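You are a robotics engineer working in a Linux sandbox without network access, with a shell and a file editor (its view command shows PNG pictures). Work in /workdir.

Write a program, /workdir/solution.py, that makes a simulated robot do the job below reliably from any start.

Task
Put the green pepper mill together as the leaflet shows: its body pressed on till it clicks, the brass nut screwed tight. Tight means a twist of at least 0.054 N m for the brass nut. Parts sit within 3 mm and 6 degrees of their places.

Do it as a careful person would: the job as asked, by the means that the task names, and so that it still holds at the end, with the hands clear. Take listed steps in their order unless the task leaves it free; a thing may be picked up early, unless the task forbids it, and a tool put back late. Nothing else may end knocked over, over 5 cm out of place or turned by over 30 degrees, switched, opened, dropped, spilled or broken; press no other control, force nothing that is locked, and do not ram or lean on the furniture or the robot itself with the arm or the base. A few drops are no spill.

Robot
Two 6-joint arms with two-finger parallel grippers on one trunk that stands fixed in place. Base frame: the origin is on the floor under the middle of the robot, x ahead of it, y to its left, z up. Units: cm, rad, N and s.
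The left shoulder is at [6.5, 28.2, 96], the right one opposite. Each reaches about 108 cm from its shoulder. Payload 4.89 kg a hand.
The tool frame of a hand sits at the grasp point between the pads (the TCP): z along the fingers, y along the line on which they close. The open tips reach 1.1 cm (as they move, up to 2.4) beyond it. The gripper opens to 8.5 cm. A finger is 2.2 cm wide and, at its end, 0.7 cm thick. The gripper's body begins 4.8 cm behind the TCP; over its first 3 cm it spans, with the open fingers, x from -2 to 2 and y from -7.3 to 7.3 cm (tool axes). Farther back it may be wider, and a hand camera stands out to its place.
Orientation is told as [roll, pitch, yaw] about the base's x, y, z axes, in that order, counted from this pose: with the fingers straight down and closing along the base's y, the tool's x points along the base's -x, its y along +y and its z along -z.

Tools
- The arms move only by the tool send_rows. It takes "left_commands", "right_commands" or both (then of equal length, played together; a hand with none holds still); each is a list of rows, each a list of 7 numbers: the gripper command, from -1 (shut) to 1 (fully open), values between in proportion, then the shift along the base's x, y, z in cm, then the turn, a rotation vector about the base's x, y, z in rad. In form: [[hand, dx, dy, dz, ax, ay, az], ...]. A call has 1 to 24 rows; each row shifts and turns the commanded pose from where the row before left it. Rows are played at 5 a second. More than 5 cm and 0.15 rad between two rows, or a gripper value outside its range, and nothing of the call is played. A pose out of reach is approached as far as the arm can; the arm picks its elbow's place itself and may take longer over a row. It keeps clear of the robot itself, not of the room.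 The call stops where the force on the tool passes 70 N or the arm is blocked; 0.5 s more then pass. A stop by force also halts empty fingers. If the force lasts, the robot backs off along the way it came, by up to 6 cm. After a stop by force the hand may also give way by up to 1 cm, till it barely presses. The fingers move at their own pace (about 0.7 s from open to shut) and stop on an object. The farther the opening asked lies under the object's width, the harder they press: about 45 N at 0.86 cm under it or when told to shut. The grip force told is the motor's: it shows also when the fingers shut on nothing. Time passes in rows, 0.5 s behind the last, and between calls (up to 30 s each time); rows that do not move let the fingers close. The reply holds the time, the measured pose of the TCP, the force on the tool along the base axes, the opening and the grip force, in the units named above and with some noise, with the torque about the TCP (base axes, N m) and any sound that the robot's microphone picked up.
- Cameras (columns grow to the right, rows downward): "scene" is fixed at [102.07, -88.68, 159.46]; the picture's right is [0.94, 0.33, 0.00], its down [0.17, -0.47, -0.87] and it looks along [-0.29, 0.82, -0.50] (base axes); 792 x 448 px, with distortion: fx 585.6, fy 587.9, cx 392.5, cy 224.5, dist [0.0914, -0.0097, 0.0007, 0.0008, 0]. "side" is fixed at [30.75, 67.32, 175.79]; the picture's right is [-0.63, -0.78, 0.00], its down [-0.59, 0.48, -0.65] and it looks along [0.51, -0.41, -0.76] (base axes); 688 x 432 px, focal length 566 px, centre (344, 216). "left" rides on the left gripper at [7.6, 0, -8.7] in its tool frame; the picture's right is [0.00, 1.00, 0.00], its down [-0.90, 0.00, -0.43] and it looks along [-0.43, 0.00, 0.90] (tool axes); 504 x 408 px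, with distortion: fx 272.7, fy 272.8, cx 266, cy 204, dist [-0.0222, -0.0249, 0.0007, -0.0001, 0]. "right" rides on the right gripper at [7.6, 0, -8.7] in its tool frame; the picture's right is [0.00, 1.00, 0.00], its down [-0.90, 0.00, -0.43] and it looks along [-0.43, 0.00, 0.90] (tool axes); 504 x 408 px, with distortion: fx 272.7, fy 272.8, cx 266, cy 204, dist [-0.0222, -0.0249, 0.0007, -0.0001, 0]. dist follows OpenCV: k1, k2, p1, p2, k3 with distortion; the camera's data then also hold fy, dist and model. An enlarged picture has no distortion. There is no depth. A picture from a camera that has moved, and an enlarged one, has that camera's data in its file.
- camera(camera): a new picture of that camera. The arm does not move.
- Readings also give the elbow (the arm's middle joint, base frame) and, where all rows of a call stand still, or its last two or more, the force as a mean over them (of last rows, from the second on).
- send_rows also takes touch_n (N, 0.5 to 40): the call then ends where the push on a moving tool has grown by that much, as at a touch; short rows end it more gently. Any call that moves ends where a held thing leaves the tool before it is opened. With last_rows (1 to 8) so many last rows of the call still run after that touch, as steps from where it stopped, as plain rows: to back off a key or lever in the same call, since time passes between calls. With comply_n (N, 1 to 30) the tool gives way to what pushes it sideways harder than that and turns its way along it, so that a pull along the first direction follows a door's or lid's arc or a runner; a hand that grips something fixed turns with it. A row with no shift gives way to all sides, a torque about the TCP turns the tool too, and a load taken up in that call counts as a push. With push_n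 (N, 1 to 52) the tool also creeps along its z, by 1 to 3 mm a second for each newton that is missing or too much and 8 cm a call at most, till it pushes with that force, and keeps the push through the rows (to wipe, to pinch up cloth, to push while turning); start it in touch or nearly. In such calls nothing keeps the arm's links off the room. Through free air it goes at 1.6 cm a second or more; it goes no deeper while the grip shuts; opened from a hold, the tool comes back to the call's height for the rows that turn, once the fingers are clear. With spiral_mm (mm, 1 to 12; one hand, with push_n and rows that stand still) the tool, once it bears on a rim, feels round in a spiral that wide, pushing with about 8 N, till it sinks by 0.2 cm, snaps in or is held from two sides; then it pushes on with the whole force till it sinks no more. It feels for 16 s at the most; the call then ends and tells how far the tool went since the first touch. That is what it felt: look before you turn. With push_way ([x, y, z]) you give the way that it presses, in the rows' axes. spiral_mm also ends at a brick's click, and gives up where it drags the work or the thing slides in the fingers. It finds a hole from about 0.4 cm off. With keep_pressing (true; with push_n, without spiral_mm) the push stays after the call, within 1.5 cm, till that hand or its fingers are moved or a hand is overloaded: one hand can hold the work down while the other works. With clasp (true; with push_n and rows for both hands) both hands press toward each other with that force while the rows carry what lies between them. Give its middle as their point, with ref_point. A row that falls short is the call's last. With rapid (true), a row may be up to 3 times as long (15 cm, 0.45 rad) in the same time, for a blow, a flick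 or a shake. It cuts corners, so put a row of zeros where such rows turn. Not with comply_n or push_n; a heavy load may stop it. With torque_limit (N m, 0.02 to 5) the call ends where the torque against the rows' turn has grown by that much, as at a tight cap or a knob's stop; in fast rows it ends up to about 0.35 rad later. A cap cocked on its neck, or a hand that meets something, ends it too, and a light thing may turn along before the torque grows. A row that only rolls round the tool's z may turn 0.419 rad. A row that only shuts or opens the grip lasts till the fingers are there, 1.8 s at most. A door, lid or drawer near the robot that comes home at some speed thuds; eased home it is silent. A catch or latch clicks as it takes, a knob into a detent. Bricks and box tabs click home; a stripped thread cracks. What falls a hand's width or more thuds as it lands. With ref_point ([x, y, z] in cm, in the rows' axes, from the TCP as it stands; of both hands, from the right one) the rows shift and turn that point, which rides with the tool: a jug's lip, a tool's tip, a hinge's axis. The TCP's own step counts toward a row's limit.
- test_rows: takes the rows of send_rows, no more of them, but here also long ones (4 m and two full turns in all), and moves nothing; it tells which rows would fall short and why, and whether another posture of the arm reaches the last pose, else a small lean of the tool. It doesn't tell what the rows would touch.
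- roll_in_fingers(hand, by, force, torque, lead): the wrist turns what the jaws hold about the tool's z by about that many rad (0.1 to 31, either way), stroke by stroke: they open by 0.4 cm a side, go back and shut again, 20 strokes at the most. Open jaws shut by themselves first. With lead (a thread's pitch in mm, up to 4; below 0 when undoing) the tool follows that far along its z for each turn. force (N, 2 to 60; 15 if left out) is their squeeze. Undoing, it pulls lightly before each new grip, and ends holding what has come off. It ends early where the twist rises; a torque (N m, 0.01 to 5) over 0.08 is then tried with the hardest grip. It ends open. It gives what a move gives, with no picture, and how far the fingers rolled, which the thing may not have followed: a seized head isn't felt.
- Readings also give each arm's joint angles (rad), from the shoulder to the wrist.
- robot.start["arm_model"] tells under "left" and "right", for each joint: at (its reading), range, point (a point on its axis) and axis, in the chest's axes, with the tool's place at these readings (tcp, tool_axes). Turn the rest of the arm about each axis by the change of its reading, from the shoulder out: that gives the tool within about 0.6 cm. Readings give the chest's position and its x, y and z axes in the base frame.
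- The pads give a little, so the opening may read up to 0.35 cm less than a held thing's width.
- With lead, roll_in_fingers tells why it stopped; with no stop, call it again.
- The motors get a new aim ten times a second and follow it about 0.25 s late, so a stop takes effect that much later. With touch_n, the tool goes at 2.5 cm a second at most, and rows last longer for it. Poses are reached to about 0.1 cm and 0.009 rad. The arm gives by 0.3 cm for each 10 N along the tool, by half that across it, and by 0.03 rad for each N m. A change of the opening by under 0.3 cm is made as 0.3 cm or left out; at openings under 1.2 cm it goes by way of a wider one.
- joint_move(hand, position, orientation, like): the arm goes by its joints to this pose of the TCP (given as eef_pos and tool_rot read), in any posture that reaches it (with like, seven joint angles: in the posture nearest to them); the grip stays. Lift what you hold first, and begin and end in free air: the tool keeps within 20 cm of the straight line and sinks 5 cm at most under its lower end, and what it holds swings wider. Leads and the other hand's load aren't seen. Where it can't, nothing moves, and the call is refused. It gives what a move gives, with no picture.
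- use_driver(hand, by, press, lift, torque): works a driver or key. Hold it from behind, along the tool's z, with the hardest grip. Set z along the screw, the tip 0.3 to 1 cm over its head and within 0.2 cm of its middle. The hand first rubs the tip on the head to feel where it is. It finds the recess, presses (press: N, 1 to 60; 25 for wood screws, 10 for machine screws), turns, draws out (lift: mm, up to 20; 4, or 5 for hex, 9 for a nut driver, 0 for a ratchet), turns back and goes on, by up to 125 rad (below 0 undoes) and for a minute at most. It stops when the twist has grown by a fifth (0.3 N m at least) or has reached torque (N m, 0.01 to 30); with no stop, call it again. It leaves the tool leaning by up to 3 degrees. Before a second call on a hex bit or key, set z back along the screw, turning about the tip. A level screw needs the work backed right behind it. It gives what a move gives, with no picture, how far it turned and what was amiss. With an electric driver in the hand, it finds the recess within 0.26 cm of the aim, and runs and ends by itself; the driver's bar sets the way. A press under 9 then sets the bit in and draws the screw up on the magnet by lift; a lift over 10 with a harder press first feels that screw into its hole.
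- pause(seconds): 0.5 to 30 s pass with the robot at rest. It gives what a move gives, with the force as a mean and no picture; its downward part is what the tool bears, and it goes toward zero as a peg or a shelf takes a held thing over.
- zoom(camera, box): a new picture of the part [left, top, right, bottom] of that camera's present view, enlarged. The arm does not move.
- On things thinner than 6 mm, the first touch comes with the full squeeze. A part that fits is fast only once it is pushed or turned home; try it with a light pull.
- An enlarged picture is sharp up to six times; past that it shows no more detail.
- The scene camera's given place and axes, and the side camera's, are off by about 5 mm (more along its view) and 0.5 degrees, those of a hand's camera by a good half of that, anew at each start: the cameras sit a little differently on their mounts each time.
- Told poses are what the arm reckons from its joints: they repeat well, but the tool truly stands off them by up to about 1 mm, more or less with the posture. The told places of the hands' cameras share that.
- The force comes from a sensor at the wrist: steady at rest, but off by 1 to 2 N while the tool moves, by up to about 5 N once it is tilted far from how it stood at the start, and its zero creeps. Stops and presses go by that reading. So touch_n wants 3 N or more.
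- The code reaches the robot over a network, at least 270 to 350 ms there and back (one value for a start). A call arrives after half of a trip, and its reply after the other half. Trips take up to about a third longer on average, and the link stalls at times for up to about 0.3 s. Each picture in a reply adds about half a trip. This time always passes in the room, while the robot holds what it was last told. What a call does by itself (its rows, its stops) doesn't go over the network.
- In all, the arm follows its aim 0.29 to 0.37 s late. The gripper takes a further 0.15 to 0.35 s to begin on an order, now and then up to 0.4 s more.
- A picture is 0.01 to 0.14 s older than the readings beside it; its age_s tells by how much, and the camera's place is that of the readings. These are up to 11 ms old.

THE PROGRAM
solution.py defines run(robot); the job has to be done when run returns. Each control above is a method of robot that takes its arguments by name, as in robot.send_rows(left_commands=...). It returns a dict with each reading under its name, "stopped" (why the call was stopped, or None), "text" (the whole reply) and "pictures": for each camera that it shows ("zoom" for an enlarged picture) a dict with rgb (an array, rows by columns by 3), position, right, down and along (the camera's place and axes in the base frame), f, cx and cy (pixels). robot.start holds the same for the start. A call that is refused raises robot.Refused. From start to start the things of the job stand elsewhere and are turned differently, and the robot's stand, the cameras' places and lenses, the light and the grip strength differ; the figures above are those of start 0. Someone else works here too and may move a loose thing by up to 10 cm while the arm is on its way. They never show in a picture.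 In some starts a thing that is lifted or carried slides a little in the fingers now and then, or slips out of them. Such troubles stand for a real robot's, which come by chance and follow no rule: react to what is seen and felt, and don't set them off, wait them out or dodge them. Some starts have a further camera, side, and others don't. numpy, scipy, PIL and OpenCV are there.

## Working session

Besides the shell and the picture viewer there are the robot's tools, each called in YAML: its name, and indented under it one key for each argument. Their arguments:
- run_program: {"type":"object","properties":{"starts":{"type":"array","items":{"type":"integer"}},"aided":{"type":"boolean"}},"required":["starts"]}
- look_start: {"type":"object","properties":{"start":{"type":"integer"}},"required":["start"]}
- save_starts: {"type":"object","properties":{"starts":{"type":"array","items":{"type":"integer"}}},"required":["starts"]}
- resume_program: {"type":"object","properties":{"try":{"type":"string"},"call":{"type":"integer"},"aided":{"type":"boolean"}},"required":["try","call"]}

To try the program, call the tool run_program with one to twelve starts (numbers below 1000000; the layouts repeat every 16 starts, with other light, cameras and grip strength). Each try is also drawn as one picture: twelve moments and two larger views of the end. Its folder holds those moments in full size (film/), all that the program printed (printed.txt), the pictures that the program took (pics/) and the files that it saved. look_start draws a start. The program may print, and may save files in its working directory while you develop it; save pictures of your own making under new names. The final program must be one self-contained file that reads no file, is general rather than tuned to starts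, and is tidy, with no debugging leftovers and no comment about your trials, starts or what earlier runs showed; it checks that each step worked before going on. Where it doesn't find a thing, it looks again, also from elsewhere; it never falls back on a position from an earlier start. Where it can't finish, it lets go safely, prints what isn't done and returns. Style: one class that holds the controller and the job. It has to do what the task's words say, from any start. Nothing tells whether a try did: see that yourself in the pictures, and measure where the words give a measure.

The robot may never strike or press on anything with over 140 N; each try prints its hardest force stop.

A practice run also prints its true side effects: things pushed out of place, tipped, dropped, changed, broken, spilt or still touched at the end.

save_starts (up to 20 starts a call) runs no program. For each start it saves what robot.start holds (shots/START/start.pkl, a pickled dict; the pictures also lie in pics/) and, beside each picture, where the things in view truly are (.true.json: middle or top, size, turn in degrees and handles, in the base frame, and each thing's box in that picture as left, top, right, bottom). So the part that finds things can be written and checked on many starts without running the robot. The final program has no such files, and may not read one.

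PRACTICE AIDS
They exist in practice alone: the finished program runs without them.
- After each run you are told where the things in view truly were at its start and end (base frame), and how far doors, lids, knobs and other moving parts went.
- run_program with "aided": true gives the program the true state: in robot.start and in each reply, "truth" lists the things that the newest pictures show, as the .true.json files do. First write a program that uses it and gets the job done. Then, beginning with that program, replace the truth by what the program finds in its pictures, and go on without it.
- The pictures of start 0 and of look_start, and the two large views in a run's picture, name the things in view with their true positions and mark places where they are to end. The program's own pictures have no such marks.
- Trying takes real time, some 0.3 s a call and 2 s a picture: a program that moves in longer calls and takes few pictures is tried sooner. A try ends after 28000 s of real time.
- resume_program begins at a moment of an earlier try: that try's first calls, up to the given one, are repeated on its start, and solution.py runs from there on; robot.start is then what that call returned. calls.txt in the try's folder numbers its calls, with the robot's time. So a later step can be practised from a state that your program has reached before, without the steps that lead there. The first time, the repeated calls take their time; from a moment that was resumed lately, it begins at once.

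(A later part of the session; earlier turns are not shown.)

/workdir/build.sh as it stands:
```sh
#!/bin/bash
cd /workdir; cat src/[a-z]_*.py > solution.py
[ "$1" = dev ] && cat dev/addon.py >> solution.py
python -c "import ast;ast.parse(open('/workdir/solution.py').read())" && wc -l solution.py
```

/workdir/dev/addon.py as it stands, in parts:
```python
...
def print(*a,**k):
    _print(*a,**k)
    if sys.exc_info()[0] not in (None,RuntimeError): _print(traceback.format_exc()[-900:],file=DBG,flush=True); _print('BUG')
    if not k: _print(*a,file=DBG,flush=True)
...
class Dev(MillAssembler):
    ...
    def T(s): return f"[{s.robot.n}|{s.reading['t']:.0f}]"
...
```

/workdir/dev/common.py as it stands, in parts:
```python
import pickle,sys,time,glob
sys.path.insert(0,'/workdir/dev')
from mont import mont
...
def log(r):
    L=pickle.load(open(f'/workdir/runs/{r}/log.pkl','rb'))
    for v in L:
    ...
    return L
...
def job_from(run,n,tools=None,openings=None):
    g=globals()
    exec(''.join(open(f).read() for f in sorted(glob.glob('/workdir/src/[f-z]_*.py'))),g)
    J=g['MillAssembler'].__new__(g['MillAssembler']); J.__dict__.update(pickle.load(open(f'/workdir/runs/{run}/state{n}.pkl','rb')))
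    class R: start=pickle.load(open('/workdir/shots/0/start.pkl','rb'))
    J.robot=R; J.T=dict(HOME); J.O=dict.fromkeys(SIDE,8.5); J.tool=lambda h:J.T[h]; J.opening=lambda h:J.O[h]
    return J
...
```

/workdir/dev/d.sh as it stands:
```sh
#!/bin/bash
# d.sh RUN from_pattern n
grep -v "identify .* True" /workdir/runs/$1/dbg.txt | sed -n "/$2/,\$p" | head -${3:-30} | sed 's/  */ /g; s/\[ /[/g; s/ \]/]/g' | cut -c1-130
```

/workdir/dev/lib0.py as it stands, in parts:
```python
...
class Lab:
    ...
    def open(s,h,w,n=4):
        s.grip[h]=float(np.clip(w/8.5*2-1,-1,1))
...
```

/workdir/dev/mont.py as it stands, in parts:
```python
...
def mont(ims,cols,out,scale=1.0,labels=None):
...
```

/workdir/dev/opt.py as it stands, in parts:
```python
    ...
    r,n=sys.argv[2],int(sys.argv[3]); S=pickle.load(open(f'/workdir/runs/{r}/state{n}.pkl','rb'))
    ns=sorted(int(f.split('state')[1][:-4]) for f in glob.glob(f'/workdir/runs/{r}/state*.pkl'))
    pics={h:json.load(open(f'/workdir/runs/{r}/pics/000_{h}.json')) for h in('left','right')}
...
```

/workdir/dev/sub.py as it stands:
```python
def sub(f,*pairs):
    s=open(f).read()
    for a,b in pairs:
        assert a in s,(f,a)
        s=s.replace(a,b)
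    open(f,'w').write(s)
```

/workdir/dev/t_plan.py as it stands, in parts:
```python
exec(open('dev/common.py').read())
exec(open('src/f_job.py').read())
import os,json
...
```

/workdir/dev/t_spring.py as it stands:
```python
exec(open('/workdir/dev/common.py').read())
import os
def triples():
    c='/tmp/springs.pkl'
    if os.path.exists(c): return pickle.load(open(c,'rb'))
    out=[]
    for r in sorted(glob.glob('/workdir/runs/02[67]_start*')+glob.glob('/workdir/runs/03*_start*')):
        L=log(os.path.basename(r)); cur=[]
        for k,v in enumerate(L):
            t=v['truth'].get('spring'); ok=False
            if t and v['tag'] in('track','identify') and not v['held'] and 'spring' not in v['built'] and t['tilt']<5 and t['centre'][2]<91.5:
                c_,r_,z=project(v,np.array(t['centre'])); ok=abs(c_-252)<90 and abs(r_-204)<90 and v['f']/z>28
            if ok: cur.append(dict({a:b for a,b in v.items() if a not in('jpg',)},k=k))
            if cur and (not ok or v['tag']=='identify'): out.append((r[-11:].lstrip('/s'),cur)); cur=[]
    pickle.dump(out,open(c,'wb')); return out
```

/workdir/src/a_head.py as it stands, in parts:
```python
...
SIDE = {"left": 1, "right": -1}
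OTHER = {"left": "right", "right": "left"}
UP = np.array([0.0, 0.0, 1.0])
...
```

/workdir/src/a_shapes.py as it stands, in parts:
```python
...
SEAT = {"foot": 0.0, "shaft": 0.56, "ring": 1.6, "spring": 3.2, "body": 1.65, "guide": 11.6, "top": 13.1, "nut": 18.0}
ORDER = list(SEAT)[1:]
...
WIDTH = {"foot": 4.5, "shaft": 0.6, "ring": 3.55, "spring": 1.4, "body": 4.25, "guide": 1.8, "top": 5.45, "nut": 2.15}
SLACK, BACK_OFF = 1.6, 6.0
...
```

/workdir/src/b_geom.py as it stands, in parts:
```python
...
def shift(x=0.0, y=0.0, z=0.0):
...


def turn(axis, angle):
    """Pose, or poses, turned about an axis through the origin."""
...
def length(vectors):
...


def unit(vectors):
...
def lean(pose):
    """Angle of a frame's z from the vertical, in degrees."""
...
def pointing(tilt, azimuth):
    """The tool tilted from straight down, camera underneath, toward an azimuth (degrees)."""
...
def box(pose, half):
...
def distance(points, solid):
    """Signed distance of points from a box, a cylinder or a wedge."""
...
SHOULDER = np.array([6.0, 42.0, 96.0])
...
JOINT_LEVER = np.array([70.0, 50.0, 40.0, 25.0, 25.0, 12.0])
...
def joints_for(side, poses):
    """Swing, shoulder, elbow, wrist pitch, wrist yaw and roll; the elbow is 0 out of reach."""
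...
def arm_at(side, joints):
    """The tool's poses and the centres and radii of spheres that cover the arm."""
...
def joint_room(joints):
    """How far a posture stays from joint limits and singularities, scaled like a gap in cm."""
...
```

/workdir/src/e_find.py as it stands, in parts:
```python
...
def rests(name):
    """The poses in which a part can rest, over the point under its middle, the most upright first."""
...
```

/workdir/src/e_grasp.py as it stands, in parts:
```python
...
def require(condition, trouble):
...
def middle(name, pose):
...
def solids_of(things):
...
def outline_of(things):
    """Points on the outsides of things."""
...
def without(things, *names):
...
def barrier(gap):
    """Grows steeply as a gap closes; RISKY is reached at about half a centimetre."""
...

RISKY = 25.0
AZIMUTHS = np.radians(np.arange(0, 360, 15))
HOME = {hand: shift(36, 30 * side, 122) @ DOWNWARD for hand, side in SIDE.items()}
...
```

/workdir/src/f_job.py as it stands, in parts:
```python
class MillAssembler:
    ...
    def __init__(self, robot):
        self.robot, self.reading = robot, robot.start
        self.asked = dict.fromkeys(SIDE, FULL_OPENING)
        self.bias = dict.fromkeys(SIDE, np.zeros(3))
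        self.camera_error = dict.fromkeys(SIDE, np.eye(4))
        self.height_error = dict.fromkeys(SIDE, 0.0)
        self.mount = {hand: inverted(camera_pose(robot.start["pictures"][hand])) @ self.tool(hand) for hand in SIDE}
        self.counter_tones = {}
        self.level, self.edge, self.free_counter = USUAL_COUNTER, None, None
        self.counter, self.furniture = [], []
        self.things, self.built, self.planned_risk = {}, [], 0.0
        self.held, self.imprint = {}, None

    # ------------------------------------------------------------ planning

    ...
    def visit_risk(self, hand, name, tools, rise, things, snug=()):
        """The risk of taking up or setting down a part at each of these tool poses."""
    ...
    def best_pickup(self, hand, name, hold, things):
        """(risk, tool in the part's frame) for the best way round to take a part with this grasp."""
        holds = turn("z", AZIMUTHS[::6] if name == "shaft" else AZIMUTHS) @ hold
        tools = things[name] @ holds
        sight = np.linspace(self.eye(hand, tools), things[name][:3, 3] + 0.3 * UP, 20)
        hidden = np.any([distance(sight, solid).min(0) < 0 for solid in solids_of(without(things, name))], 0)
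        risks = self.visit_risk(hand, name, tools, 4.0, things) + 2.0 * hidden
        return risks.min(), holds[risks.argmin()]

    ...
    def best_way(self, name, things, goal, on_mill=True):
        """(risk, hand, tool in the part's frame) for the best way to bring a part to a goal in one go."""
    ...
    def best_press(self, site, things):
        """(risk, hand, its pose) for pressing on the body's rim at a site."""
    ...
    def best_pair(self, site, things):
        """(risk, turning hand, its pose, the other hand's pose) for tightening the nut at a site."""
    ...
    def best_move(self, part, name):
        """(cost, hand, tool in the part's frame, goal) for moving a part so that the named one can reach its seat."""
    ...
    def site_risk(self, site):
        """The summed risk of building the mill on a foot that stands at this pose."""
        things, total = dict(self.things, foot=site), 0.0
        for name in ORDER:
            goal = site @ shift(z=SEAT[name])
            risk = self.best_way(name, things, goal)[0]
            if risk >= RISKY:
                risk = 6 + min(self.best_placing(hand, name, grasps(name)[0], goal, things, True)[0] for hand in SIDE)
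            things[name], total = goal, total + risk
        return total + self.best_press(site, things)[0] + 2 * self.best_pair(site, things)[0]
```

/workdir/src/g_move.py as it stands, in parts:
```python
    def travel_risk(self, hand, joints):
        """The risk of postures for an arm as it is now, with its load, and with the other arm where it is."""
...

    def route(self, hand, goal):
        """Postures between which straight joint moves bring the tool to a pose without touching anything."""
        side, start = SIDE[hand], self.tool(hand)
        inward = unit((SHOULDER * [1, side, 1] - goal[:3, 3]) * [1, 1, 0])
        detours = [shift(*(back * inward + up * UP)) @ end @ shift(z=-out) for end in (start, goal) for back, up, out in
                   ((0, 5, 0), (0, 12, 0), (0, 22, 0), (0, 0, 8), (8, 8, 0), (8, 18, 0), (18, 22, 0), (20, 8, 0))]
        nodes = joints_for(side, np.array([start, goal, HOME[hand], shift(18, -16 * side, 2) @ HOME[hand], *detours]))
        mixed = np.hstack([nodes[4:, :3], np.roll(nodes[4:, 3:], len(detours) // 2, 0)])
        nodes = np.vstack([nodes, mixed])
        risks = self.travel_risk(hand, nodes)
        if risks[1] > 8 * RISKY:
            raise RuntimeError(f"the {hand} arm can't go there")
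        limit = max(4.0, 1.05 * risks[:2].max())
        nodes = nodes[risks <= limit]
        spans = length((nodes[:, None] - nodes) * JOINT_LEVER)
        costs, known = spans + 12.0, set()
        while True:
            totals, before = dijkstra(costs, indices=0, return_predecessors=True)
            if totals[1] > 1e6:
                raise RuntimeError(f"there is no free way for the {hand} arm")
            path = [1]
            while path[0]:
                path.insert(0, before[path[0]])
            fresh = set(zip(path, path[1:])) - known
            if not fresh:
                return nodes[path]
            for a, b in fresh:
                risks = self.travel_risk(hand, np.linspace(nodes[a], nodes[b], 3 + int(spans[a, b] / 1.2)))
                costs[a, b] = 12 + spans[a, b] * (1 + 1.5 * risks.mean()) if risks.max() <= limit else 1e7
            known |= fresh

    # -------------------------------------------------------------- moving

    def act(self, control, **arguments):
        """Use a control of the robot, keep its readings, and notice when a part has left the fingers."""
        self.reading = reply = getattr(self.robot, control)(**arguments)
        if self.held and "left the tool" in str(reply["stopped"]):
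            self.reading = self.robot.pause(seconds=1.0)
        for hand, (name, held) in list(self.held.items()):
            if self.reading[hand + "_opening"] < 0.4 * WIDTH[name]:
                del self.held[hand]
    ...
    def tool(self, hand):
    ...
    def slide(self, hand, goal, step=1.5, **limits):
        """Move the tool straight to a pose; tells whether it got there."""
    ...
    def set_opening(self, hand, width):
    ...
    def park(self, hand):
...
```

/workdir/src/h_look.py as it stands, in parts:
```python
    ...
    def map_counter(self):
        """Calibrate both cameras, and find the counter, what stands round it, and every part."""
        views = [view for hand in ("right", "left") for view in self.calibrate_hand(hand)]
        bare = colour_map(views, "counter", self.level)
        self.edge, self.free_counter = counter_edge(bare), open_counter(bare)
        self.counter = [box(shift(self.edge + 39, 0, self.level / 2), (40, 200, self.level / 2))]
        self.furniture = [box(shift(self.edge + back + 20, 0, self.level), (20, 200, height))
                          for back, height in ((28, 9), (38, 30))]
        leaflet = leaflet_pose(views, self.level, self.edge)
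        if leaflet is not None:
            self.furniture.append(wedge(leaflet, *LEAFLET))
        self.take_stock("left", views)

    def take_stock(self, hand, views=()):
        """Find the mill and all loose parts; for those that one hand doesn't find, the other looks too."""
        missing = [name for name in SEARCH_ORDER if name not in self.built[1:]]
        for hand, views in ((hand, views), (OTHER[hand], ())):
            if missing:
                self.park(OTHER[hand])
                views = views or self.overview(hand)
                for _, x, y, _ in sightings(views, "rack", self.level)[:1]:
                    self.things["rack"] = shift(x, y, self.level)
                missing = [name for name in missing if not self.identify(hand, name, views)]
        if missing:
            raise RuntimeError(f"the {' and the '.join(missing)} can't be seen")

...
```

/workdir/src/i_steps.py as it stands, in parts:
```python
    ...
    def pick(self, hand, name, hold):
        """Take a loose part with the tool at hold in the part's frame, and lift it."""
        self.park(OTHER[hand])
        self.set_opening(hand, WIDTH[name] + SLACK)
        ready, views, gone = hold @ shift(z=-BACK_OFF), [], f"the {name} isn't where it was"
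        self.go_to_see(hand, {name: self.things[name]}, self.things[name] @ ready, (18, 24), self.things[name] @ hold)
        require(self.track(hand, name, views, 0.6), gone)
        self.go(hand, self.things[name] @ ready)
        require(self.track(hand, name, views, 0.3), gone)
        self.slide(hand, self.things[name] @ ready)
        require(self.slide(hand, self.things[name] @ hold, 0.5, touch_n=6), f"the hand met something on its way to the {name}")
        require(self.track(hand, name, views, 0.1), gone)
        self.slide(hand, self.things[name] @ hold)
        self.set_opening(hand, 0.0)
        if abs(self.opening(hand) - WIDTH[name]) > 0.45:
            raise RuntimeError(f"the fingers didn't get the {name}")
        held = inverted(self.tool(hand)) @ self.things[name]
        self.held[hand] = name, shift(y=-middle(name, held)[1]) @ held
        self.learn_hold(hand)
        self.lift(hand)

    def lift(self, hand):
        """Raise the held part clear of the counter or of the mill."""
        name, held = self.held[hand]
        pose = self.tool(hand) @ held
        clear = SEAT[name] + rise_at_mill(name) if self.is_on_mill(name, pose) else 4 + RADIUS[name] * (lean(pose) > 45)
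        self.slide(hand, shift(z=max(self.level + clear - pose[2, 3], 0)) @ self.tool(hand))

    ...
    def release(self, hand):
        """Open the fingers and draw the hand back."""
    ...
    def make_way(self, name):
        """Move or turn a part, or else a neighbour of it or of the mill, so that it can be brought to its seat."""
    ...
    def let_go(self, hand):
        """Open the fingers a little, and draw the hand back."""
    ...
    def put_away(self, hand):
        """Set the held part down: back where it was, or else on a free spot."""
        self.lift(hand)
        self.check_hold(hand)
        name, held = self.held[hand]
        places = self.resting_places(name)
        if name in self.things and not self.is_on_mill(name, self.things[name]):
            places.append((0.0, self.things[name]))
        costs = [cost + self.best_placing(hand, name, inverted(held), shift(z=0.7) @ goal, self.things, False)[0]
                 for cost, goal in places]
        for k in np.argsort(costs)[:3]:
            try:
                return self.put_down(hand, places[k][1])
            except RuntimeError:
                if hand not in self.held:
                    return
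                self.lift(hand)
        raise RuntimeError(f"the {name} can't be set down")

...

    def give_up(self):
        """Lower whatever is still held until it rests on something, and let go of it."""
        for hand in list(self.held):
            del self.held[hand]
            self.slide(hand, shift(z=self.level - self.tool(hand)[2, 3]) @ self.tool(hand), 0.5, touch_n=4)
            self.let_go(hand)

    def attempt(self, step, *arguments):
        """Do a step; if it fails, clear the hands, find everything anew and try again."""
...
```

```bash
cd /workdir; cat > /tmp/e.py <<'EOF'
import sys; sys.path.insert(0,'/workdir/dev')
from sub import sub
s=open('src/f_job.py').read()
a=s.index('    def route(self')
s=s[:a]+'''    def route(self, hand, goal):
        """Postures between which straight joint moves bring the tool to a pose without touching anything."""
        ends = joints_for(SIDE[hand], np.array([self.tool(hand), goal]))
        risks = self.travel_risk(hand, ends)
        require(risks[1] < 8 * RISKY, f"the {hand} arm can't go there")
        limit = max(4.0, 1.05 * risks.max())
        path = self.cheapest_path(hand, np.vstack([ends, detours(hand, ends)]), limit)
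        if path is None:
            ways = np.array([self.way_out(hand, end) for end in ends])
            path = self.cheapest_path(hand, np.vstack([ends, *ways, detours(hand, ways[:, -1])]), 2 * limit)
        require(path is not None, f"there is no free way for the {hand} arm")
        return path

    def way_out(self, hand, joints):
        """Postures that lead from a cramped one, step by step, to where there is more room."""
        random, way = np.random.default_rng(0), [joints]
        for _ in range(12):
            trials = way[-1] + 3 * unit(random.normal(size=(120, 6))) / JOINT_LEVER
            way.append(trials[self.travel_risk(hand, trials).argmin()])
        return way[1:]

    def cheapest_path(self, hand, nodes, limit):
        """The best way from the first posture to the second, by way of the others, within a limit of risk; or None."""
        nodes = nodes[self.travel_risk(hand, nodes) <= limit]
        spans = length((nodes[:, None] - nodes) * JOINT_LEVER)
        costs, known = spans + 12.0, set()
        while True:
            totals, before = dijkstra(costs, indices=0, return_predecessors=True)
            if np.isinf(totals[1]):
                return None
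            path = [1]
            while path[0]:
                path.insert(0, before[path[0]])
            fresh = set(zip(path, path[1:])) - known
            if not fresh:
                return nodes[path]
            for a, b in fresh:
                risks = self.travel_risk(hand, np.linspace(nodes[a], nodes[b], 3 + int(spans[a, b] / 1.2)))
                costs[a, b] = 12 + spans[a, b] * (1 + 1.5 * risks.mean()) if risks.max() <= limit else np.inf
            known |= fresh
'''
open('src/f_job.py','w').write(s)
sub('src/e_grasp.py',('''RISKY = 25.0
''','''def detours(hand, ends):
    """Postures that may serve on the way between two others."""
    side = SIDE[hand]
    start, goal = arm_at(side, ends)[0]
    inward = unit((SHOULDER * [1, side, 1] - goal[:3, 3]) * [1, 1, 0])
    steps = ((0, 5, 0), (0, 12, 0), (0, 22, 0), (0, 0, 8), (8, 8, 0), (8, 18, 0), (18, 22, 0), (20, 8, 0))
    near = joints_for(side, np.array([shift(*(back * inward + up * UP)) @ end @ shift(z=-out)
                                      for end in (start, goal) for back, up, out in steps]))
    mixed = np.hstack([near[:, :3], np.roll(near[:, 3:], len(steps), 0)])
    return np.vstack([joints_for(side, np.array([HOME[hand], shift(18, -16 * side, 2) @ HOME[hand]])), near, mixed])


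RISKY = 25.0
'''))
sub('src/f_job.py',('''            things[name], total = goal, total + risk
        return total + self.best_press(site, things)[0] + 2 * self.best_pair(site, things)[0]''',
'''            things[name], total = goal, total + risk
            if name == "body":
                total += self.best_press(site, things)[0]
        return total + 2 * self.best_pair(site, things)[0]'''),
('''        risks = self.visit_risk(hand, name, tools, 4.0, things) + 2.0 * hidden
''','''        stretched = np.minimum(barrier(joint_room(joints_for(SIDE[hand], shift(z=10) @ tools))), 3.0)
        tried = sum(tools[:, :3, 2] @ way > 0.9 for way in self.approaches[hand, name])
        risks = self.visit_risk(hand, name, tools, 4.0, things) + 2.0 * hidden + stretched + 1.5 * tried
'''),
('''        self.held, self.imprint = {}, None
''','''        self.held, self.imprint = {}, None
        self.approaches = {key: [] for key in itertools.product(SIDE, SEAT)}
'''))
sub('src/i_steps.py',('''        self.park(OTHER[hand])
        self.set_opening(hand, WIDTH[name] + SLACK)
        ready,''','''        self.approaches[hand, name].append((self.things[name] @ hold)[:3, 2])
        self.park(OTHER[hand])
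        self.set_opening(hand, WIDTH[name] + SLACK)
        ready,'''),
('''                self.lift(hand)
        raise RuntimeError(f"the {name} can't be set down")
''','''                self.lift(hand)
        self.leave(hand)

    def leave(self, hand):
        """Lower the held part right where it is until it rests on something, and let go of it."""
        self.slide(hand, shift(z=self.level - self.tool(hand)[2, 3]) @ self.tool(hand), 0.5, touch_n=4)
        self.release(hand)
'''),
('''    def give_up(self):
        """Lower whatever is still held until it rests on something, and let go of it."""
        for hand in list(self.held):
            del self.held[hand]
            self.slide(hand, shift(z=self.level - self.tool(hand)[2, 3]) @ self.tool(hand), 0.5, touch_n=4)
            self.let_go(hand)

''',''),
('''        except RuntimeError:
            self.give_up()
''','''        except RuntimeError:
            print("Not done: take the hands away.")
'''))
sub('dev/common.py',("    J.robot=R;","    J.approaches={k:[] for k in itertools.product(SIDE,SEAT)}; J.robot=R;"))
EOF
python /tmp/e.py; ./build.sh dev; cat > /tmp/t.py <<'EOF'
exec(open('/workdir/dev/common.py').read())
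L=log('031_start45'); J=job_from('031_start45',144)
print(J.best_move('body','body')[:2])
v=L[58]; J.T['right']=v['tool']; J.O['right']=4.3; J.held=v['held']; J.things=v['things']
t=time.time()
for g in (HOME['right'],shift(65,-5,105)@pointing(20,0)):
    p=J.route('right',g); print(arm_at(-1,p)[0][:,:3,3],J.travel_risk('right',p),time.time()-t)
w=np.array(J.way_out('right',joints_for(-1,v['tool']))); print(np.c_[arm_at(-1,w)[0][:,:3,3],J.travel_risk('right',w)])
EOF
python /tmp/t.py
```

```text
1832 solution.py
(np.float64(18.73299875900315), 'right')
[[ 80.04  12.82  97.52]
 [ 19.29 -36.69 144.  ]
 [ 36.   -30.   122.  ]] [2.31 2.06 2.05] 0.8616509437561035Traceback (most recent call last):
  File "/tmp/e.py", line 4, in <module>
    a=s.index('    def route(self')
ValueError: substring not found
Traceback (most recent call last):
  File "/tmp/t.py", line 7, in <module>
    p=J.route('right',g); print(arm_at(-1,p)[0][:,:3,3],J.travel_risk('right',p),time.time()-t)
  File "<string>", line 195, in route
RuntimeError: there is no free way for the right arm
```

```bash
cd /workdir; head -12 src/g_move.py | cut -c1-100; python - <<'EOF'
s=open('/tmp/e.py').read()
s=s.replace("s=open('src/f_job.py').read()\na=s.index('    def route(self')\ns=s[:a]+'''","s=open('src/g_move.py').read()\na=s.index('    def route(self'); rest=s[s.index('\\n    # -------------------------------------------------------------- moving'):]\ns=s[:a]+'''")
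s=s.replace("open('src/f_job.py','w').write(s)","open('src/g_move.py','w').write(s+rest)")
open('/tmp/e.py','w').write(s)
EOF
python /tmp/e.py; ./build.sh dev; python /tmp/t.py
```

```text
    def travel_risk(self, hand, joints):
        """The risk of postures for an arm as it is now, with its load, and with the other arm where
        other, (name, held) = OTHER[hand], self.held.get(hand, (None, None))
        return self.risk(hand, joints, self.opening(hand), without(self.things, name), load=[spheres
                         other=arm_spheres(other, joints_for(SIDE[other], self.tool(other)), self.op

    def route(self, hand, goal):
        """Postures between which straight joint moves bring the tool to a pose without touching any
        side, start = SIDE[hand], self.tool(hand)
        inward = unit((SHOULDER * [1, side, 1] - goal[:3, 3]) * [1, 1, 0])
        detours = [shift(*(back * inward + up * UP)) @ end @ shift(z=-out) for end in (start, goal) 
1858 solution.py
(np.float64(21.815906596617225), 'right')
[[ 80.04  12.82  97.52]
 [ 19.29 -36.69 144.  ]
 [ 36.   -30.   122.  ]] [2.31 2.06 2.05] 0.8154850006103516
[[ 80.04  12.82  97.52]
 [ 84.1   -1.42 125.1 ]
 [ 65.    -5.   105.  ]] [2.31 0.11 0.87] 2.077188491821289
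[[ 81.15  12.4  101.52   1.16]
 [ 81.82  12.21 103.11   0.68]
 [ 83.08   9.67 104.85   0.49]
 [ 83.72   9.64 106.63   0.38]
 [ 84.35   7.24 108.93   0.32]
 [ 84.88   5.27 109.42   0.27]
 [ 85.98   4.72 109.03   0.22]
 [ 86.42   5.12 111.34   0.19]
 [ 87.45   5.9  112.45   0.17]
 [ 87.22   3.2  114.55   0.15]
 [ 88.17   0.58 117.34   0.13]
 [ 87.22   2.7  118.99   0.12]]
```

run_program:
  starts: [4,14,45,37,38,39,40,43]
  aided: true

```text
start 4: the program ran to its end; ended at 830 s after 354 calls; force stops 0; side effects: none; picture: runs/032_start4/film.png
truly, at the start (base frame, cm): mill foot middle [82.7, 0.9, 91.3], turned 141.0 degrees; mill shaft middle [82.0, -15.8, 99.7], turned -126.0 degrees; grinding ring middle [80.2, -7.2, 90.9], turned 165.0 degrees; mill spring middle [83.5, 8.2, 91.2], turned -85.0 degrees; shaft guide middle [70.9, 17.3, 91.3], turned 174.0 degrees; green mill top middle [72.0, -12.0, 92.2], turned -112.0 degrees; green mill body middle [84.6, 15.1, 92.7], turned -169.0 degrees; brass nut middle [73.1, 4.2, 90.8], turned -156.0 degrees; shaft rack middle [82.0, -15.8, 90.9], turned -126.0 degrees; dish cloth middle [81.7, -33.2, 90.1], its own corners [[69.6, -20.8, 90.3], [69.1, -44.4, 90.1], [93.0, -45.1, 90.1], [93.5, -21.4, 90.1]], 100% lying open; leaflet middle [83.0, 44.0, 103.3], turned -90.0 degrees
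truly, at the end (base frame, cm): mill foot middle [74.1, -3.0, 91.3], turned 82.0 degrees; mill shaft middle [74.1, -3.0, 99.6], turned -117.0 degrees; grinding ring middle [74.1, -3.0, 92.5], turned 30.0 degrees; mill spring middle [74.1, -3.0, 94.4], turned -139.0 degrees; shaft guide middle [74.1, -3.0, 102.9], turned 166.0 degrees; green mill top middle [74.1, -3.0, 105.3], turned 153.0 degrees; green mill body middle [74.1, -3.0, 97.2], turned 149.0 degrees; brass nut middle [74.1, -3.0, 108.3], turned -109.0 degrees
truly, parts that move: salt mill head turns from 0 (shut) to 360 (open) degrees: 0 at the start, 0 to 0 on the way, 0 at the end; salt mill nut turns from 0 (shut) to 180 (open) degrees: 0 at the start, 0 to 0 on the way, 0 at the end; kitchen scale tare button slides from 0 (shut) to 2 (open) mm: -0 at the start, -0 to -0 on the way, -0 at the end; kettle switch turns from 0 (shut) to 14 (open) degrees: 0 at the start, 0 to 0 on the way, 0 at the end; kettle lid turns from 0 (shut) to 82 (open) degrees: -0 at the start, -0 to -0 on the way, -0 at the end
Trouble: the foot isn't where it was.

start 14: the program ran to its end; ended at 814 s after 350 calls; force stops 0; side effects: none; picture: runs/032_start14/film.png
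truly, at the start (base frame, cm): mill foot middle [85.7, 5.9, 91.3], turned -87.0 degrees; mill shaft middle [86.0, -5.0, 99.7], turned -64.0 degrees; grinding ring middle [73.5, -10.5, 90.9], turned 54.0 degrees; mill spring middle [79.5, -14.3, 91.2], turned 60.0 degrees; shaft guide middle [74.6, 2.0, 91.3], turned -92.0 degrees; green mill top middle [76.1, 16.8, 92.2], turned -19.0 degrees; green mill body middle [85.1, 16.5, 92.7], turned 83.0 degrees; brass nut middle [78.8, 10.5, 90.8], turned 86.0 degrees; leaflet middle [81.0, 44.6, 103.3], turned -94.0 degrees
truly, at the end (base frame, cm): mill foot middle [72.2, -4.1, 91.3], turned -117.0 degrees; mill shaft middle [72.2, -4.1, 99.6], turned -54.0 degrees; grinding ring middle [72.2, -4.1, 92.5], turned -41.0 degrees; mill spring middle [72.3, -4.1, 94.4], turned 44.0 degrees; shaft guide middle [72.2, -4.1, 102.9], turned -19.0 degrees; green mill top middle [72.2, -4.1, 105.3], turned -144.0 degrees; green mill body middle [72.2, -4.1, 97.2], turned -164.0 degrees; brass nut middle [72.2, -4.1, 108.3], turned 103.0 degrees
truly, parts that move: salt mill head turns from 0 (shut) to 360 (open) degrees: 0 at the start, 0 to 0 on the way, 0 at the end; salt mill nut turns from 0 (shut) to 180 (open) degrees: 0 at the start, 0 to 0 on the way, 0 at the end; kitchen scale tare button slides from 0 (shut) to 2 (open) mm: -0 at the start, -0 to -0 on the way, -0 at the end

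start 45: the program ran to its end; ended at 808 s after 354 calls; force stops 0; side effects: none; picture: runs/032_start45/film.png
truly, at the start (base frame, cm): mill foot middle [81.6, 1.9, 91.3], turned 61.0 degrees; mill shaft middle [85.2, -11.8, 99.7], turned -90.0 degrees; grinding ring middle [75.4, -14.4, 90.9], turned 110.0 degrees; mill spring middle [67.5, 7.6, 91.2], turned 136.0 degrees; shaft guide middle [68.8, 13.7, 91.3], turned 69.0 degrees; green mill top middle [71.7, -5.2, 92.2], turned 33.0 degrees; green mill body middle [79.4, 14.1, 92.7], turned -53.0 degrees; brass nut middle [68.3, 3.0, 90.8], turned -119.0 degrees; leaflet middle [76.9, 44.3, 103.3], turned -90.0 degrees; dish cloth middle [76.7, -33.2, 90.1], its own corners [[64.6, -20.8, 90.3], [64.1, -44.4, 90.1], [88.0, -45.1, 90.1], [88.5, -21.4, 90.1]], 100% lying open; shaft rack middle [85.2, -11.8, 90.9], turned -90.0 degrees
truly, at the end (base frame, cm): mill foot middle [68.6, -12.6, 91.3], turned 61.0 degrees; mill shaft middle [68.6, -12.6, 99.6], turned -72.0 degrees; grinding ring middle [68.6, -12.6, 92.5], turned 32.0 degrees; mill spring middle [68.6, -12.6, 94.4], turned -177.0 degrees; shaft guide middle [68.6, -12.6, 102.9], turned -117.0 degrees; green mill top middle [68.5, -12.6, 105.3], turned -163.0 degrees; green mill body middle [68.6, -12.6, 97.2], turned -31.0 degrees; brass nut middle [68.6, -12.6, 108.3], turned -114.0 degrees
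truly, parts that move: salt mill head turns from 0 (shut) to 360 (open) degrees: 0 at the start, 0 to 0 on the way, 0 at the end; salt mill nut turns from 0 (shut) to 180 (open) degrees: 0 at the start, 0 to 0 on the way, 0 at the end; kitchen scale tare button slides from 0 (shut) to 2 (open) mm: -0 at the start, -0 to -0 on the way, -0 at the end; kettle switch turns from 0 (shut) to 14 (open) degrees: 0 at the start, 0 to 0 on the way, 0 at the end
Trouble: the body isn't where it was.

start 37: the program ran to its end; ended at 511 s after 254 calls; force stops 0; side effects: none; picture: runs/032_start37/film.png
truly, at the start (base frame, cm): mill foot middle [71.5, -4.8, 91.3], turned 35.0 degrees; mill shaft middle [72.2, -25.5, 99.7], turned -103.0 degrees; grinding ring middle [73.2, -16.4, 90.9], turned -54.0 degrees; mill spring middle [62.6, -2.3, 91.2], turned 59.0 degrees; shaft guide middle [62.4, -18.2, 91.3], turned 137.0 degrees; green mill top middle [57.0, -3.1, 92.2], turned -80.0 degrees; green mill body middle [71.9, 6.0, 95.6], turned -101.0 degrees; brass nut middle [61.8, -25.2, 90.8], turned 106.0 degrees; shaft rack middle [72.2, -25.5, 90.9], turned -103.0 degrees; dish cloth middle [66.7, -43.2, 90.1], its own corners [[54.6, -30.8, 90.3], [54.1, -54.4, 90.1], [78.0, -55.1, 90.1], [78.5, -31.4, 90.1]], 100% lying open; leaflet middle [66.2, 32.8, 103.3], turned -89.0 degrees
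truly, at the end (base frame, cm): mill foot middle [74.6, -8.1, 91.3], turned -10.0 degrees; mill shaft middle [74.5, -8.1, 99.6], turned -75.0 degrees; grinding ring middle [74.6, -8.1, 92.5], turned -99.0 degrees; mill spring middle [74.5, -8.1, 94.4], turned -53.0 degrees; shaft guide middle [62.4, -18.2, 91.3], turned 137.0 degrees; green mill top middle [57.0, -3.1, 92.2], turned -80.0 degrees; green mill body middle [80.6, 1.2, 95.6], turned -99.0 degrees; brass nut middle [61.8, -25.2, 90.8], turned 106.0 degrees; leaflet middle [66.2, 32.8, 103.3], turned -89.0 degrees
truly, parts that move: salt mill nut turns from 0 (shut) to 180 (open) degrees: 0 at the start, 0 to 0 on the way, 0 at the end; salt mill head turns from 0 (shut) to 360 (open) degrees: 0 at the start, 0 to 0 on the way, 0 at the end; kitchen scale tare button slides from 0 (shut) to 2 (open) mm: -0 at the start, -0 to -0 on the way, -0 at the end; kettle switch turns from 0 (shut) to 14 (open) degrees: 0 at the start, 0 to 0 on the way, 0 at the end
Trouble: the body isn't where it was.
Trouble: no hand can get at the body.
Trouble: no hand can get at the body.
Trouble: no hand can get at the body.
Trouble: no hand can get at the body.
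Not done: put on the body, press the body home, put on the guide, put on the top, put on the nut, tighten the nut.

start 38: the program ran to its end; ended at 818 s after 349 calls; force stops 0; side effects: none; picture: runs/032_start38/film.png
truly, at the start (base frame, cm): mill foot middle [72.0, 0.1, 91.3], turned 135.0 degrees; mill shaft middle [80.1, -12.1, 99.7], turned -83.0 degrees; grinding ring middle [68.9, -13.5, 90.9], turned -106.0 degrees; mill spring middle [65.0, 3.1, 91.2], turned -152.0 degrees; shaft guide middle [63.2, -7.1, 91.3], turned 58.0 degrees; green mill top middle [69.9, 9.9, 92.2], turned -93.0 degrees; green mill body middle [77.8, 14.2, 92.7], turned 89.0 degrees; brass nut middle [63.1, 16.4, 90.8], turned -13.0 degrees
truly, at the end (base frame, cm): mill foot middle [72.0, 0.1, 91.3], turned 135.0 degrees; mill shaft middle [72.0, 0.1, 99.6], turned -75.0 degrees; grinding ring middle [72.0, 0.0, 92.5], turned -120.0 degrees; mill spring middle [71.9, 0.1, 94.4], turned -142.0 degrees; shaft guide middle [72.0, 0.1, 102.9], turned -90.0 degrees; green mill top middle [72.0, 0.1, 105.3], turned -164.0 degrees; green mill body middle [72.0, 0.1, 97.2], turned 166.0 degrees; brass nut middle [72.0, 0.1, 108.3], turned -41.0 degrees
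truly, parts that move: salt mill nut turns from 0 (shut) to 180 (open) degrees: 0 at the start, 0 to 0 on the way, 0 at the end; salt mill head turns from 0 (shut) to 360 (open) degrees: 0 at the start, 0 to 0 on the way, 0 at the end; kettle switch turns from 0 (shut) to 14 (open) degrees: 0 at the start, 0 to 0 on the way, 0 at the end; kitchen scale tare button slides from 0 (shut) to 2 (open) mm: -0 at the start, -0 to -0 on the way, -0 at the end
Trouble: the spring isn't where it was.

start 39: the program ran to its end; ended at 878 s after 388 calls; force stops 0; side effects: none; picture: runs/032_start39/film.png
truly, at the start (base frame, cm): mill foot middle [76.4, 5.6, 91.3], turned -88.0 degrees; mill shaft middle [78.7, -4.7, 99.7], turned -103.0 degrees; grinding ring middle [70.1, -6.2, 90.9], turned -165.0 degrees; mill spring middle [71.2, -1.1, 91.2], turned -157.0 degrees; shaft guide middle [63.6, 0.4, 91.3], turned 133.0 degrees; green mill top middle [70.6, 16.2, 92.2], turned 166.0 degrees; green mill body middle [80.0, 14.0, 95.6], turned -90.0 degrees; brass nut middle [65.2, -18.6, 90.8], turned 117.0 degrees; leaflet middle [71.0, 44.6, 103.3], turned -86.0 degrees; salt mill nut middle [98.0, 39.0, 108.4], turned to 0.0 degrees (shut 0.0, open 180.0); salt mill head middle [98.0, 39.0, 105.2], turned to 0.0 degrees (shut 0.0, open 360.0); dish cloth middle [71.7, -33.2, 90.1], its own corners [[59.6, -20.8, 90.3], [59.1, -44.4, 90.1], [83.0, -45.1, 90.1], [83.5, -21.4, 90.1]], 100% lying open
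truly, at the end (base frame, cm): mill foot middle [77.9, -14.9, 91.3], turned -88.0 degrees; mill shaft middle [77.9, -14.9, 99.6], turned -131.0 degrees; grinding ring middle [77.9, -14.9, 92.5], turned -150.0 degrees; mill spring middle [77.9, -14.8, 94.4], turned -158.0 degrees; shaft guide middle [77.9, -14.9, 102.9], turned 124.0 degrees; green mill top middle [77.9, -14.9, 105.3], turned 140.0 degrees; green mill body middle [77.9, -14.9, 97.2], turned -116.0 degrees; brass nut middle [77.9, -14.9, 108.3], turned -167.0 degrees; leaflet middle [71.0, 44.6, 103.3], turned -86.0 degrees
truly, parts that move: salt mill nut turns from 0 (shut) to 180 (open) degrees: 0 at the start, 0 to 0 on the way, 0 at the end; salt mill head turns from 0 (shut) to 360 (open) degrees: 0 at the start, 0 to 0 on the way, 0 at the end; kettle switch turns from 0 (shut) to 14 (open) degrees: 0 at the start, 0 to 0 on the way, 0 at the end; kitchen scale tare button slides from 0 (shut) to 2 (open) mm: -0 at the start, -0 to -0 on the way, -0 at the end; kettle lid turns from 0 (shut) to 82 (open) degrees: -0 at the start, -0 to -0 on the way, -0 at the end
Trouble: the guide slipped out of the fingers.
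Trouble: the guide isn't where it was.

start 40: the program ran to its end; ended at 756 s after 324 calls; force stops 0; side effects: none; picture: runs/032_start40/film.png
truly, at the start (base frame, cm): mill foot middle [71.6, -1.1, 91.3], turned -163.0 degrees; mill shaft middle [73.1, -16.7, 99.7], turned -56.0 degrees; grinding ring middle [60.9, -20.9, 90.9], turned 143.0 degrees; mill spring middle [64.0, 3.8, 91.2], turned -34.0 degrees; shaft guide middle [57.7, 12.9, 91.3], turned -180.0 degrees; green mill top middle [65.8, 11.7, 92.2], turned 38.0 degrees; green mill body middle [74.4, 10.5, 95.6], turned -88.0 degrees; brass nut middle [64.1, -9.6, 90.8], turned -144.0 degrees; leaflet middle [66.6, 38.8, 103.3], turned -87.0 degrees; shaft rack middle [73.1, -16.7, 90.9], turned -56.0 degrees; dish cloth middle [66.7, -38.2, 90.1], its own corners [[54.6, -25.8, 90.3], [54.1, -49.5, 90.1], [78.0, -50.1, 90.1], [78.5, -26.4, 90.1]], 100% lying open
truly, at the end (base frame, cm): mill foot middle [71.6, -1.1, 91.3], turned -163.0 degrees; mill shaft middle [71.7, -1.2, 99.6], turned -79.0 degrees; grinding ring middle [71.7, -1.2, 92.5], turned 158.0 degrees; mill spring middle [71.7, -1.3, 94.4], turned -53.0 degrees; shaft guide middle [71.6, -1.2, 102.9], turned 37.0 degrees; green mill top middle [71.6, -1.2, 105.3], turned 12.0 degrees; green mill body middle [71.6, -1.1, 97.2], turned -89.0 degrees; brass nut middle [71.7, -1.2, 108.3], turned -163.0 degrees; leaflet middle [66.6, 38.8, 103.3], turned -87.0 degrees
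truly, parts that move: salt mill nut turns from 0 (shut) to 180 (open) degrees: 0 at the start, 0 to 0 on the way, 0 at the end; salt mill head turns from 0 (shut) to 360 (open) degrees: 0 at the start, 0 to 0 on the way, 0 at the end; kitchen scale tare button slides from 0 (shut) to 2 (open) mm: -0 at the start, -0 to -0 on the way, -0 at the end
Trouble: the guide isn't where it was.

start 43: the program ran to its end; ended at 764 s after 316 calls; force stops 0; side effects: none; picture: runs/032_start43/film.png
truly, at the start (base frame, cm): mill foot middle [81.4, -1.0, 91.3], turned 13.0 degrees; mill shaft middle [87.2, -10.2, 99.7], turned -80.0 degrees; grinding ring middle [73.1, -7.8, 90.9], turned -121.0 degrees; mill spring middle [77.9, -15.4, 91.2], turned -49.0 degrees; shaft guide middle [74.7, 15.3, 91.3], turned -6.0 degrees; green mill top middle [72.1, 6.4, 92.2], turned 54.0 degrees; green mill body middle [84.7, 13.9, 92.7], turned -120.0 degrees; brass nut middle [87.1, -17.9, 90.8], turned 90.0 degrees; leaflet middle [81.4, 43.7, 103.3], turned -90.0 degrees; dish cloth middle [81.7, -33.2, 90.1], its own corners [[69.6, -20.8, 90.3], [69.1, -44.5, 90.1], [93.0, -45.1, 90.1], [93.5, -21.4, 90.1]], 100% lying open; shaft rack middle [87.2, -10.2, 90.9], turned -80.0 degrees
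truly, at the end (base frame, cm): mill foot middle [72.7, -1.2, 91.3], turned 133.0 degrees; mill shaft middle [72.7, -1.2, 99.6], turned -67.0 degrees; grinding ring middle [72.6, -1.2, 92.5], turned -135.0 degrees; mill spring middle [72.6, -1.2, 94.4], turned -56.0 degrees; shaft guide middle [72.7, -1.2, 102.9], turned -82.0 degrees; green mill top middle [72.7, -1.2, 105.3], turned 113.0 degrees; green mill body middle [72.7, -1.2, 97.2], turned 152.0 degrees; brass nut middle [72.7, -1.2, 108.3], turned -175.0 degrees
truly, parts that move: kitchen scale tare button slides from 0 (shut) to 2 (open) mm: -0 at the start, -0 to -0 on the way, -0 at the end; salt mill head turns from 0 (shut) to 360 (open) degrees: 0 at the start, 0 to 0 on the way, 0 at the end; salt mill nut turns from 0 (shut) to 180 (open) degrees: 0 at the start, 0 to 0 on the way, 0 at the end; kettle switch turns from 0 (shut) to 14 (open) degrees: 0 at the start, 0 to 0 on the way, 0 at the end
```

```bash
cd /workdir; dev/d.sh 032_start39 "== add guide" 22; grep -A0 "identify guide" runs/032_start39/dbg.txt; python - <<'EOF'
exec(open('/workdir/dev/common.py').read())
L=log('032_start37'); ids=[k for k,v in enumerate(L) if v['tag']=='overview']
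mont([L[k]['rgb'] for k in ids[10:13]],3,'/workdir/pics/a.png',.8,[str(k) for k in ids[10:13]])
EOF
```

```text
[192|374] == add guide
[192|374] pick guide right tilt 0 world 0 [63.45 0.43 94.44]
 track guide #67 [0.82 0.82] err[-0.11 0.16 0.23] lean 0/0
 track guide #68 [0.79 0.78] err[-0.08 0.21 0.12] lean 0/0
 track guide #69 [0.77 0.77] err[-0.08 0.21 0.1] lean 0/0
 stopped send_rows stopped in row 3 (right hand): the held thing left the tool; the commanded pose is now the measured one
Trouble: the guide slipped out of the fingers.
[226|429] pick guide left tilt 40 world 40 [62.76 0.31 94.54]
 track guide #80 [0.69 0.69] err[-0.03 0.12 0.17] lean 0/0
 track guide #81 [0.68 0.78] err[0.01 -0.01 0.05] lean 0/0
 track guide #82 [0.51 0.17] err[-0.49 5.09 0.05] lean 0/0
Trouble: the guide isn't where it was.
[255|481] pick guide right tilt 40 world 40 [63.33 -5.56 94.54]
 track guide #93 [0.86 0.86] err[-0.24 0.09 0.17] lean 0/0
 track guide #94 [0.78 0.8] err[-0.17 0.21 0.09] lean 0/0
 track guide #95 [0.74 0.77] err[-0.16 0.22 0.07] lean 0/0
 opening 1.68 40.0
 hold #97 [0.81 0.81 0.81] [0. 0. 0.] 0.0 err[-0.16 0.15 0.09] lean 0/1
 track foot #98 [0.52 0.52] err[-0.11 0.21 0.12] lean 0/0
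 track foot #99 [0.48 0.46] err[-0.15 0.22 0.15] lean 0/0
 hold #100 [0.84 0.84 0.84] [0. -0. -0.] 0.0 err[-0.15 0.16 0.15] lean 0/1
 hold #101 [0.26 0.7 0.78] SLID [0.2 -0.01 0.11] 1.9 err[-0.18 0.19 0.08] lean 2/2
[32|57] identify guide True #17+1 [0.69 0.68 0.47] err[-0.15  0.03  0.29] lean 0/0
--
[225|429] identify guide True #78+1 [0.66 0.65 0.48] err[-0.19  0.34  0.26] lean 0/0
--
[254|481] identify guide True #90+2 [0.65 0.64 0.43] err[-0.05  0.13  0.27] lean 0/0
```

View /workdir/pics/a.png

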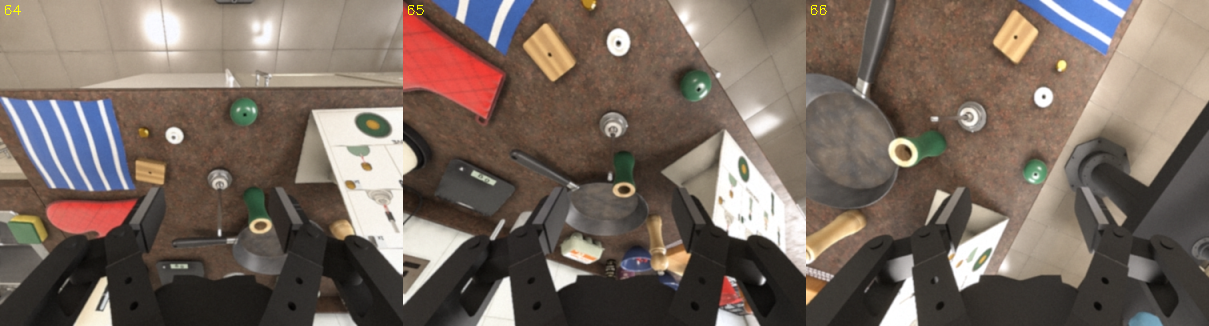

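```bash
cd /workdir; cat > /tmp/e.py <<'EOF'
import sys; sys.path.insert(0,'/workdir/dev')
from sub import sub
sub('src/h_look.py',('''        self.furniture = [box(shift(self.edge + back + 20, 0, self.level), (20, 200, height))
                          for back, height in ((28, 9), (38, 30))]
        leaflet''','''        self.fence_off(self.edge)
        leaflet'''),
('''    def take_stock(''','''    def fence_off(self, rearmost):
        """Keep the hands from the back of the counter, where other things stand, except as far as the parts lie."""
        self.furniture[:2] = [box(shift(max(self.edge + back, rearmost + room) + 20, 0, self.level), (20, 200, height))
                              for back, room, height in ((28, 1.5, 9), (38, 6, 30))]

    def take_stock('''),
('''        if missing:
            raise RuntimeError(f"the {' and the '.join(missing)} can't be seen")
''','''        require(not missing, f"the {' and the '.join(missing)} can't be seen")
        self.fence_off(outline_of(without(self.things, "rack"))[:, 0].max())
'''))
EOF
python /tmp/e.py; ./build.sh dev; cat > dev/t_mc.py <<'EOF'
# t_mc.py seed count mode(move|drop) [part]: planner against random displacements
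exec(open('/workdir/dev/common.py').read())
import os
seed,count,mode=int(sys.argv[1]),int(sys.argv[2]),sys.argv[3]; only=sys.argv[4:] 
R={}
for r in sorted(glob.glob('/workdir/runs/03[0-9]_start*')+glob.glob('/workdir/runs/02[67]_start*')):
    ns=sorted(int(f.split('state')[1][:-4]) for f in glob.glob(r+'/state*.pkl'))
    if len(ns)>=11: R[int(r.split('start')[1])%16]=(os.path.basename(r),ns)
def case(k):
    rng=np.random.default_rng(k); r,ns=R[rng.choice(list(R))]; name=rng.choice(only or ORDER).item()
    J=job_from(r,ns[1+ORDER.index(name)+(ORDER.index(name)>3)]); assert J.built[-1]==list(SEAT)[ORDER.index(name)]
    old=J.things[name]
    for _ in range(500):
        a=rng.uniform(0,6.3); d=rng.uniform(4,10) if mode=='move' else rng.uniform(0,12)
        if mode=='move' and name!='shaft': p=shift(d*np.cos(a),d*np.sin(a))@old
        else:
            c=middle(name,old if rng.random()<.6 else J.things['foot']); rs=rests(name)
            p=shift(c[0]+d*np.cos(a),c[1]+d*np.sin(a),J.level)@turn('z',rng.uniform(0,6.3))@rs[rng.integers(len(rs))]
        o=outline_of({name:p})
        if o[:,0].min()>J.edge+1 and o[:,0].max()<J.edge+31 and min(distance(o,s).min() for s in solids_of(without(J.things,name))+J.furniture[2:])>(1.5 if mode=='move' else .3): break
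    J.things[name]=p; J.fence_off(outline_of(without(J.things,'rack'))[:,0].max()); return r,J,name
def plan(J,name):
    moves=[]
    J.pick=lambda hand,part,hold:moves.append(part); J.put_down=lambda hand,goal:J.things.update({moves[-1]:goal})
    for left in (3,2,1,0):
        risk,hand,hold=J.best_way(name,J.things,J.things['foot']@shift(z=SEAT[name]))
        if hand: return True,moves
        if not left: return False,moves
        try: J.make_way(name)
        except RuntimeError: return False,moves
if count:
  from collections import Counter
  C=Counter()
  for k in range(seed,seed+count):
    r,J,name=case(k); p=J.things[name]; t=time.time()
    gaps={n:round(min(distance(outline_of({name:p}),s).min() for s in solids_of({n:q})),1) for n,q in without(J.things,name,*J.built[1:]).items()}
    gaps['leaf']=round(min([distance(outline_of({name:p}),s).min() for s in J.furniture[2:]]+[99]),1)
    ok,moves=plan(J,name); C[name,ok]+=1; C['moves',len(moves)]+=1
    if not ok: print(k,r,name,f'lean {lean(p):.0f}',(middle(name,p)-J.things['foot'][:3,3])[:2].round(0),f'x {middle(name,p)[0]:.0f}',{n:float(g) for n,g in gaps.items() if g<4},moves,f'{time.time()-t:.0f}s',flush=True)
  print(sorted((k[0],k[1],v) for k,v in C.items()))
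EOF
export OMP_NUM_THREADS=1; (timeout 550 python dev/t_mc.py 0 250 move ring spring body guide top nut > /tmp/m1.txt 2>&1 &  timeout 550 python dev/t_mc.py 1000 120 drop > /tmp/m2.txt 2>&1; wait); cat /tmp/m1.txt; echo; cat /tmp/m2.txt
```

```text
1862 solution.py
Traceback (most recent call last):
  File "/workdir/dev/t_mc.py", line 35, in <module>
    r,J,name=case(k); p=J.things[name]; t=time.time()
             ~~~~^^^
  File "/workdir/dev/t_mc.py", line 11, in case
    J=job_from(r,ns[1+ORDER.index(name)+(ORDER.index(name)>3)]); assert J.built[-1]==list(SEAT)[ORDER.index(name)]
                                                                        ^^^^^^^^^^^^^^^^^^^^^^^^^^^^^^^^^^^^^^^^^^
AssertionError

Traceback (most recent call last):
  File "/workdir/dev/t_mc.py", line 35, in <module>
    r,J,name=case(k); p=J.things[name]; t=time.time()
             ~~~~^^^
  File "/workdir/dev/t_mc.py", line 11, in case
    J=job_from(r,ns[1+ORDER.index(name)+(ORDER.index(name)>3)]); assert J.built[-1]==list(SEAT)[ORDER.index(name)]
                                                                        ^^^^^^^^^^^^^^^^^^^^^^^^^^^^^^^^^^^^^^^^^^
AssertionError
```

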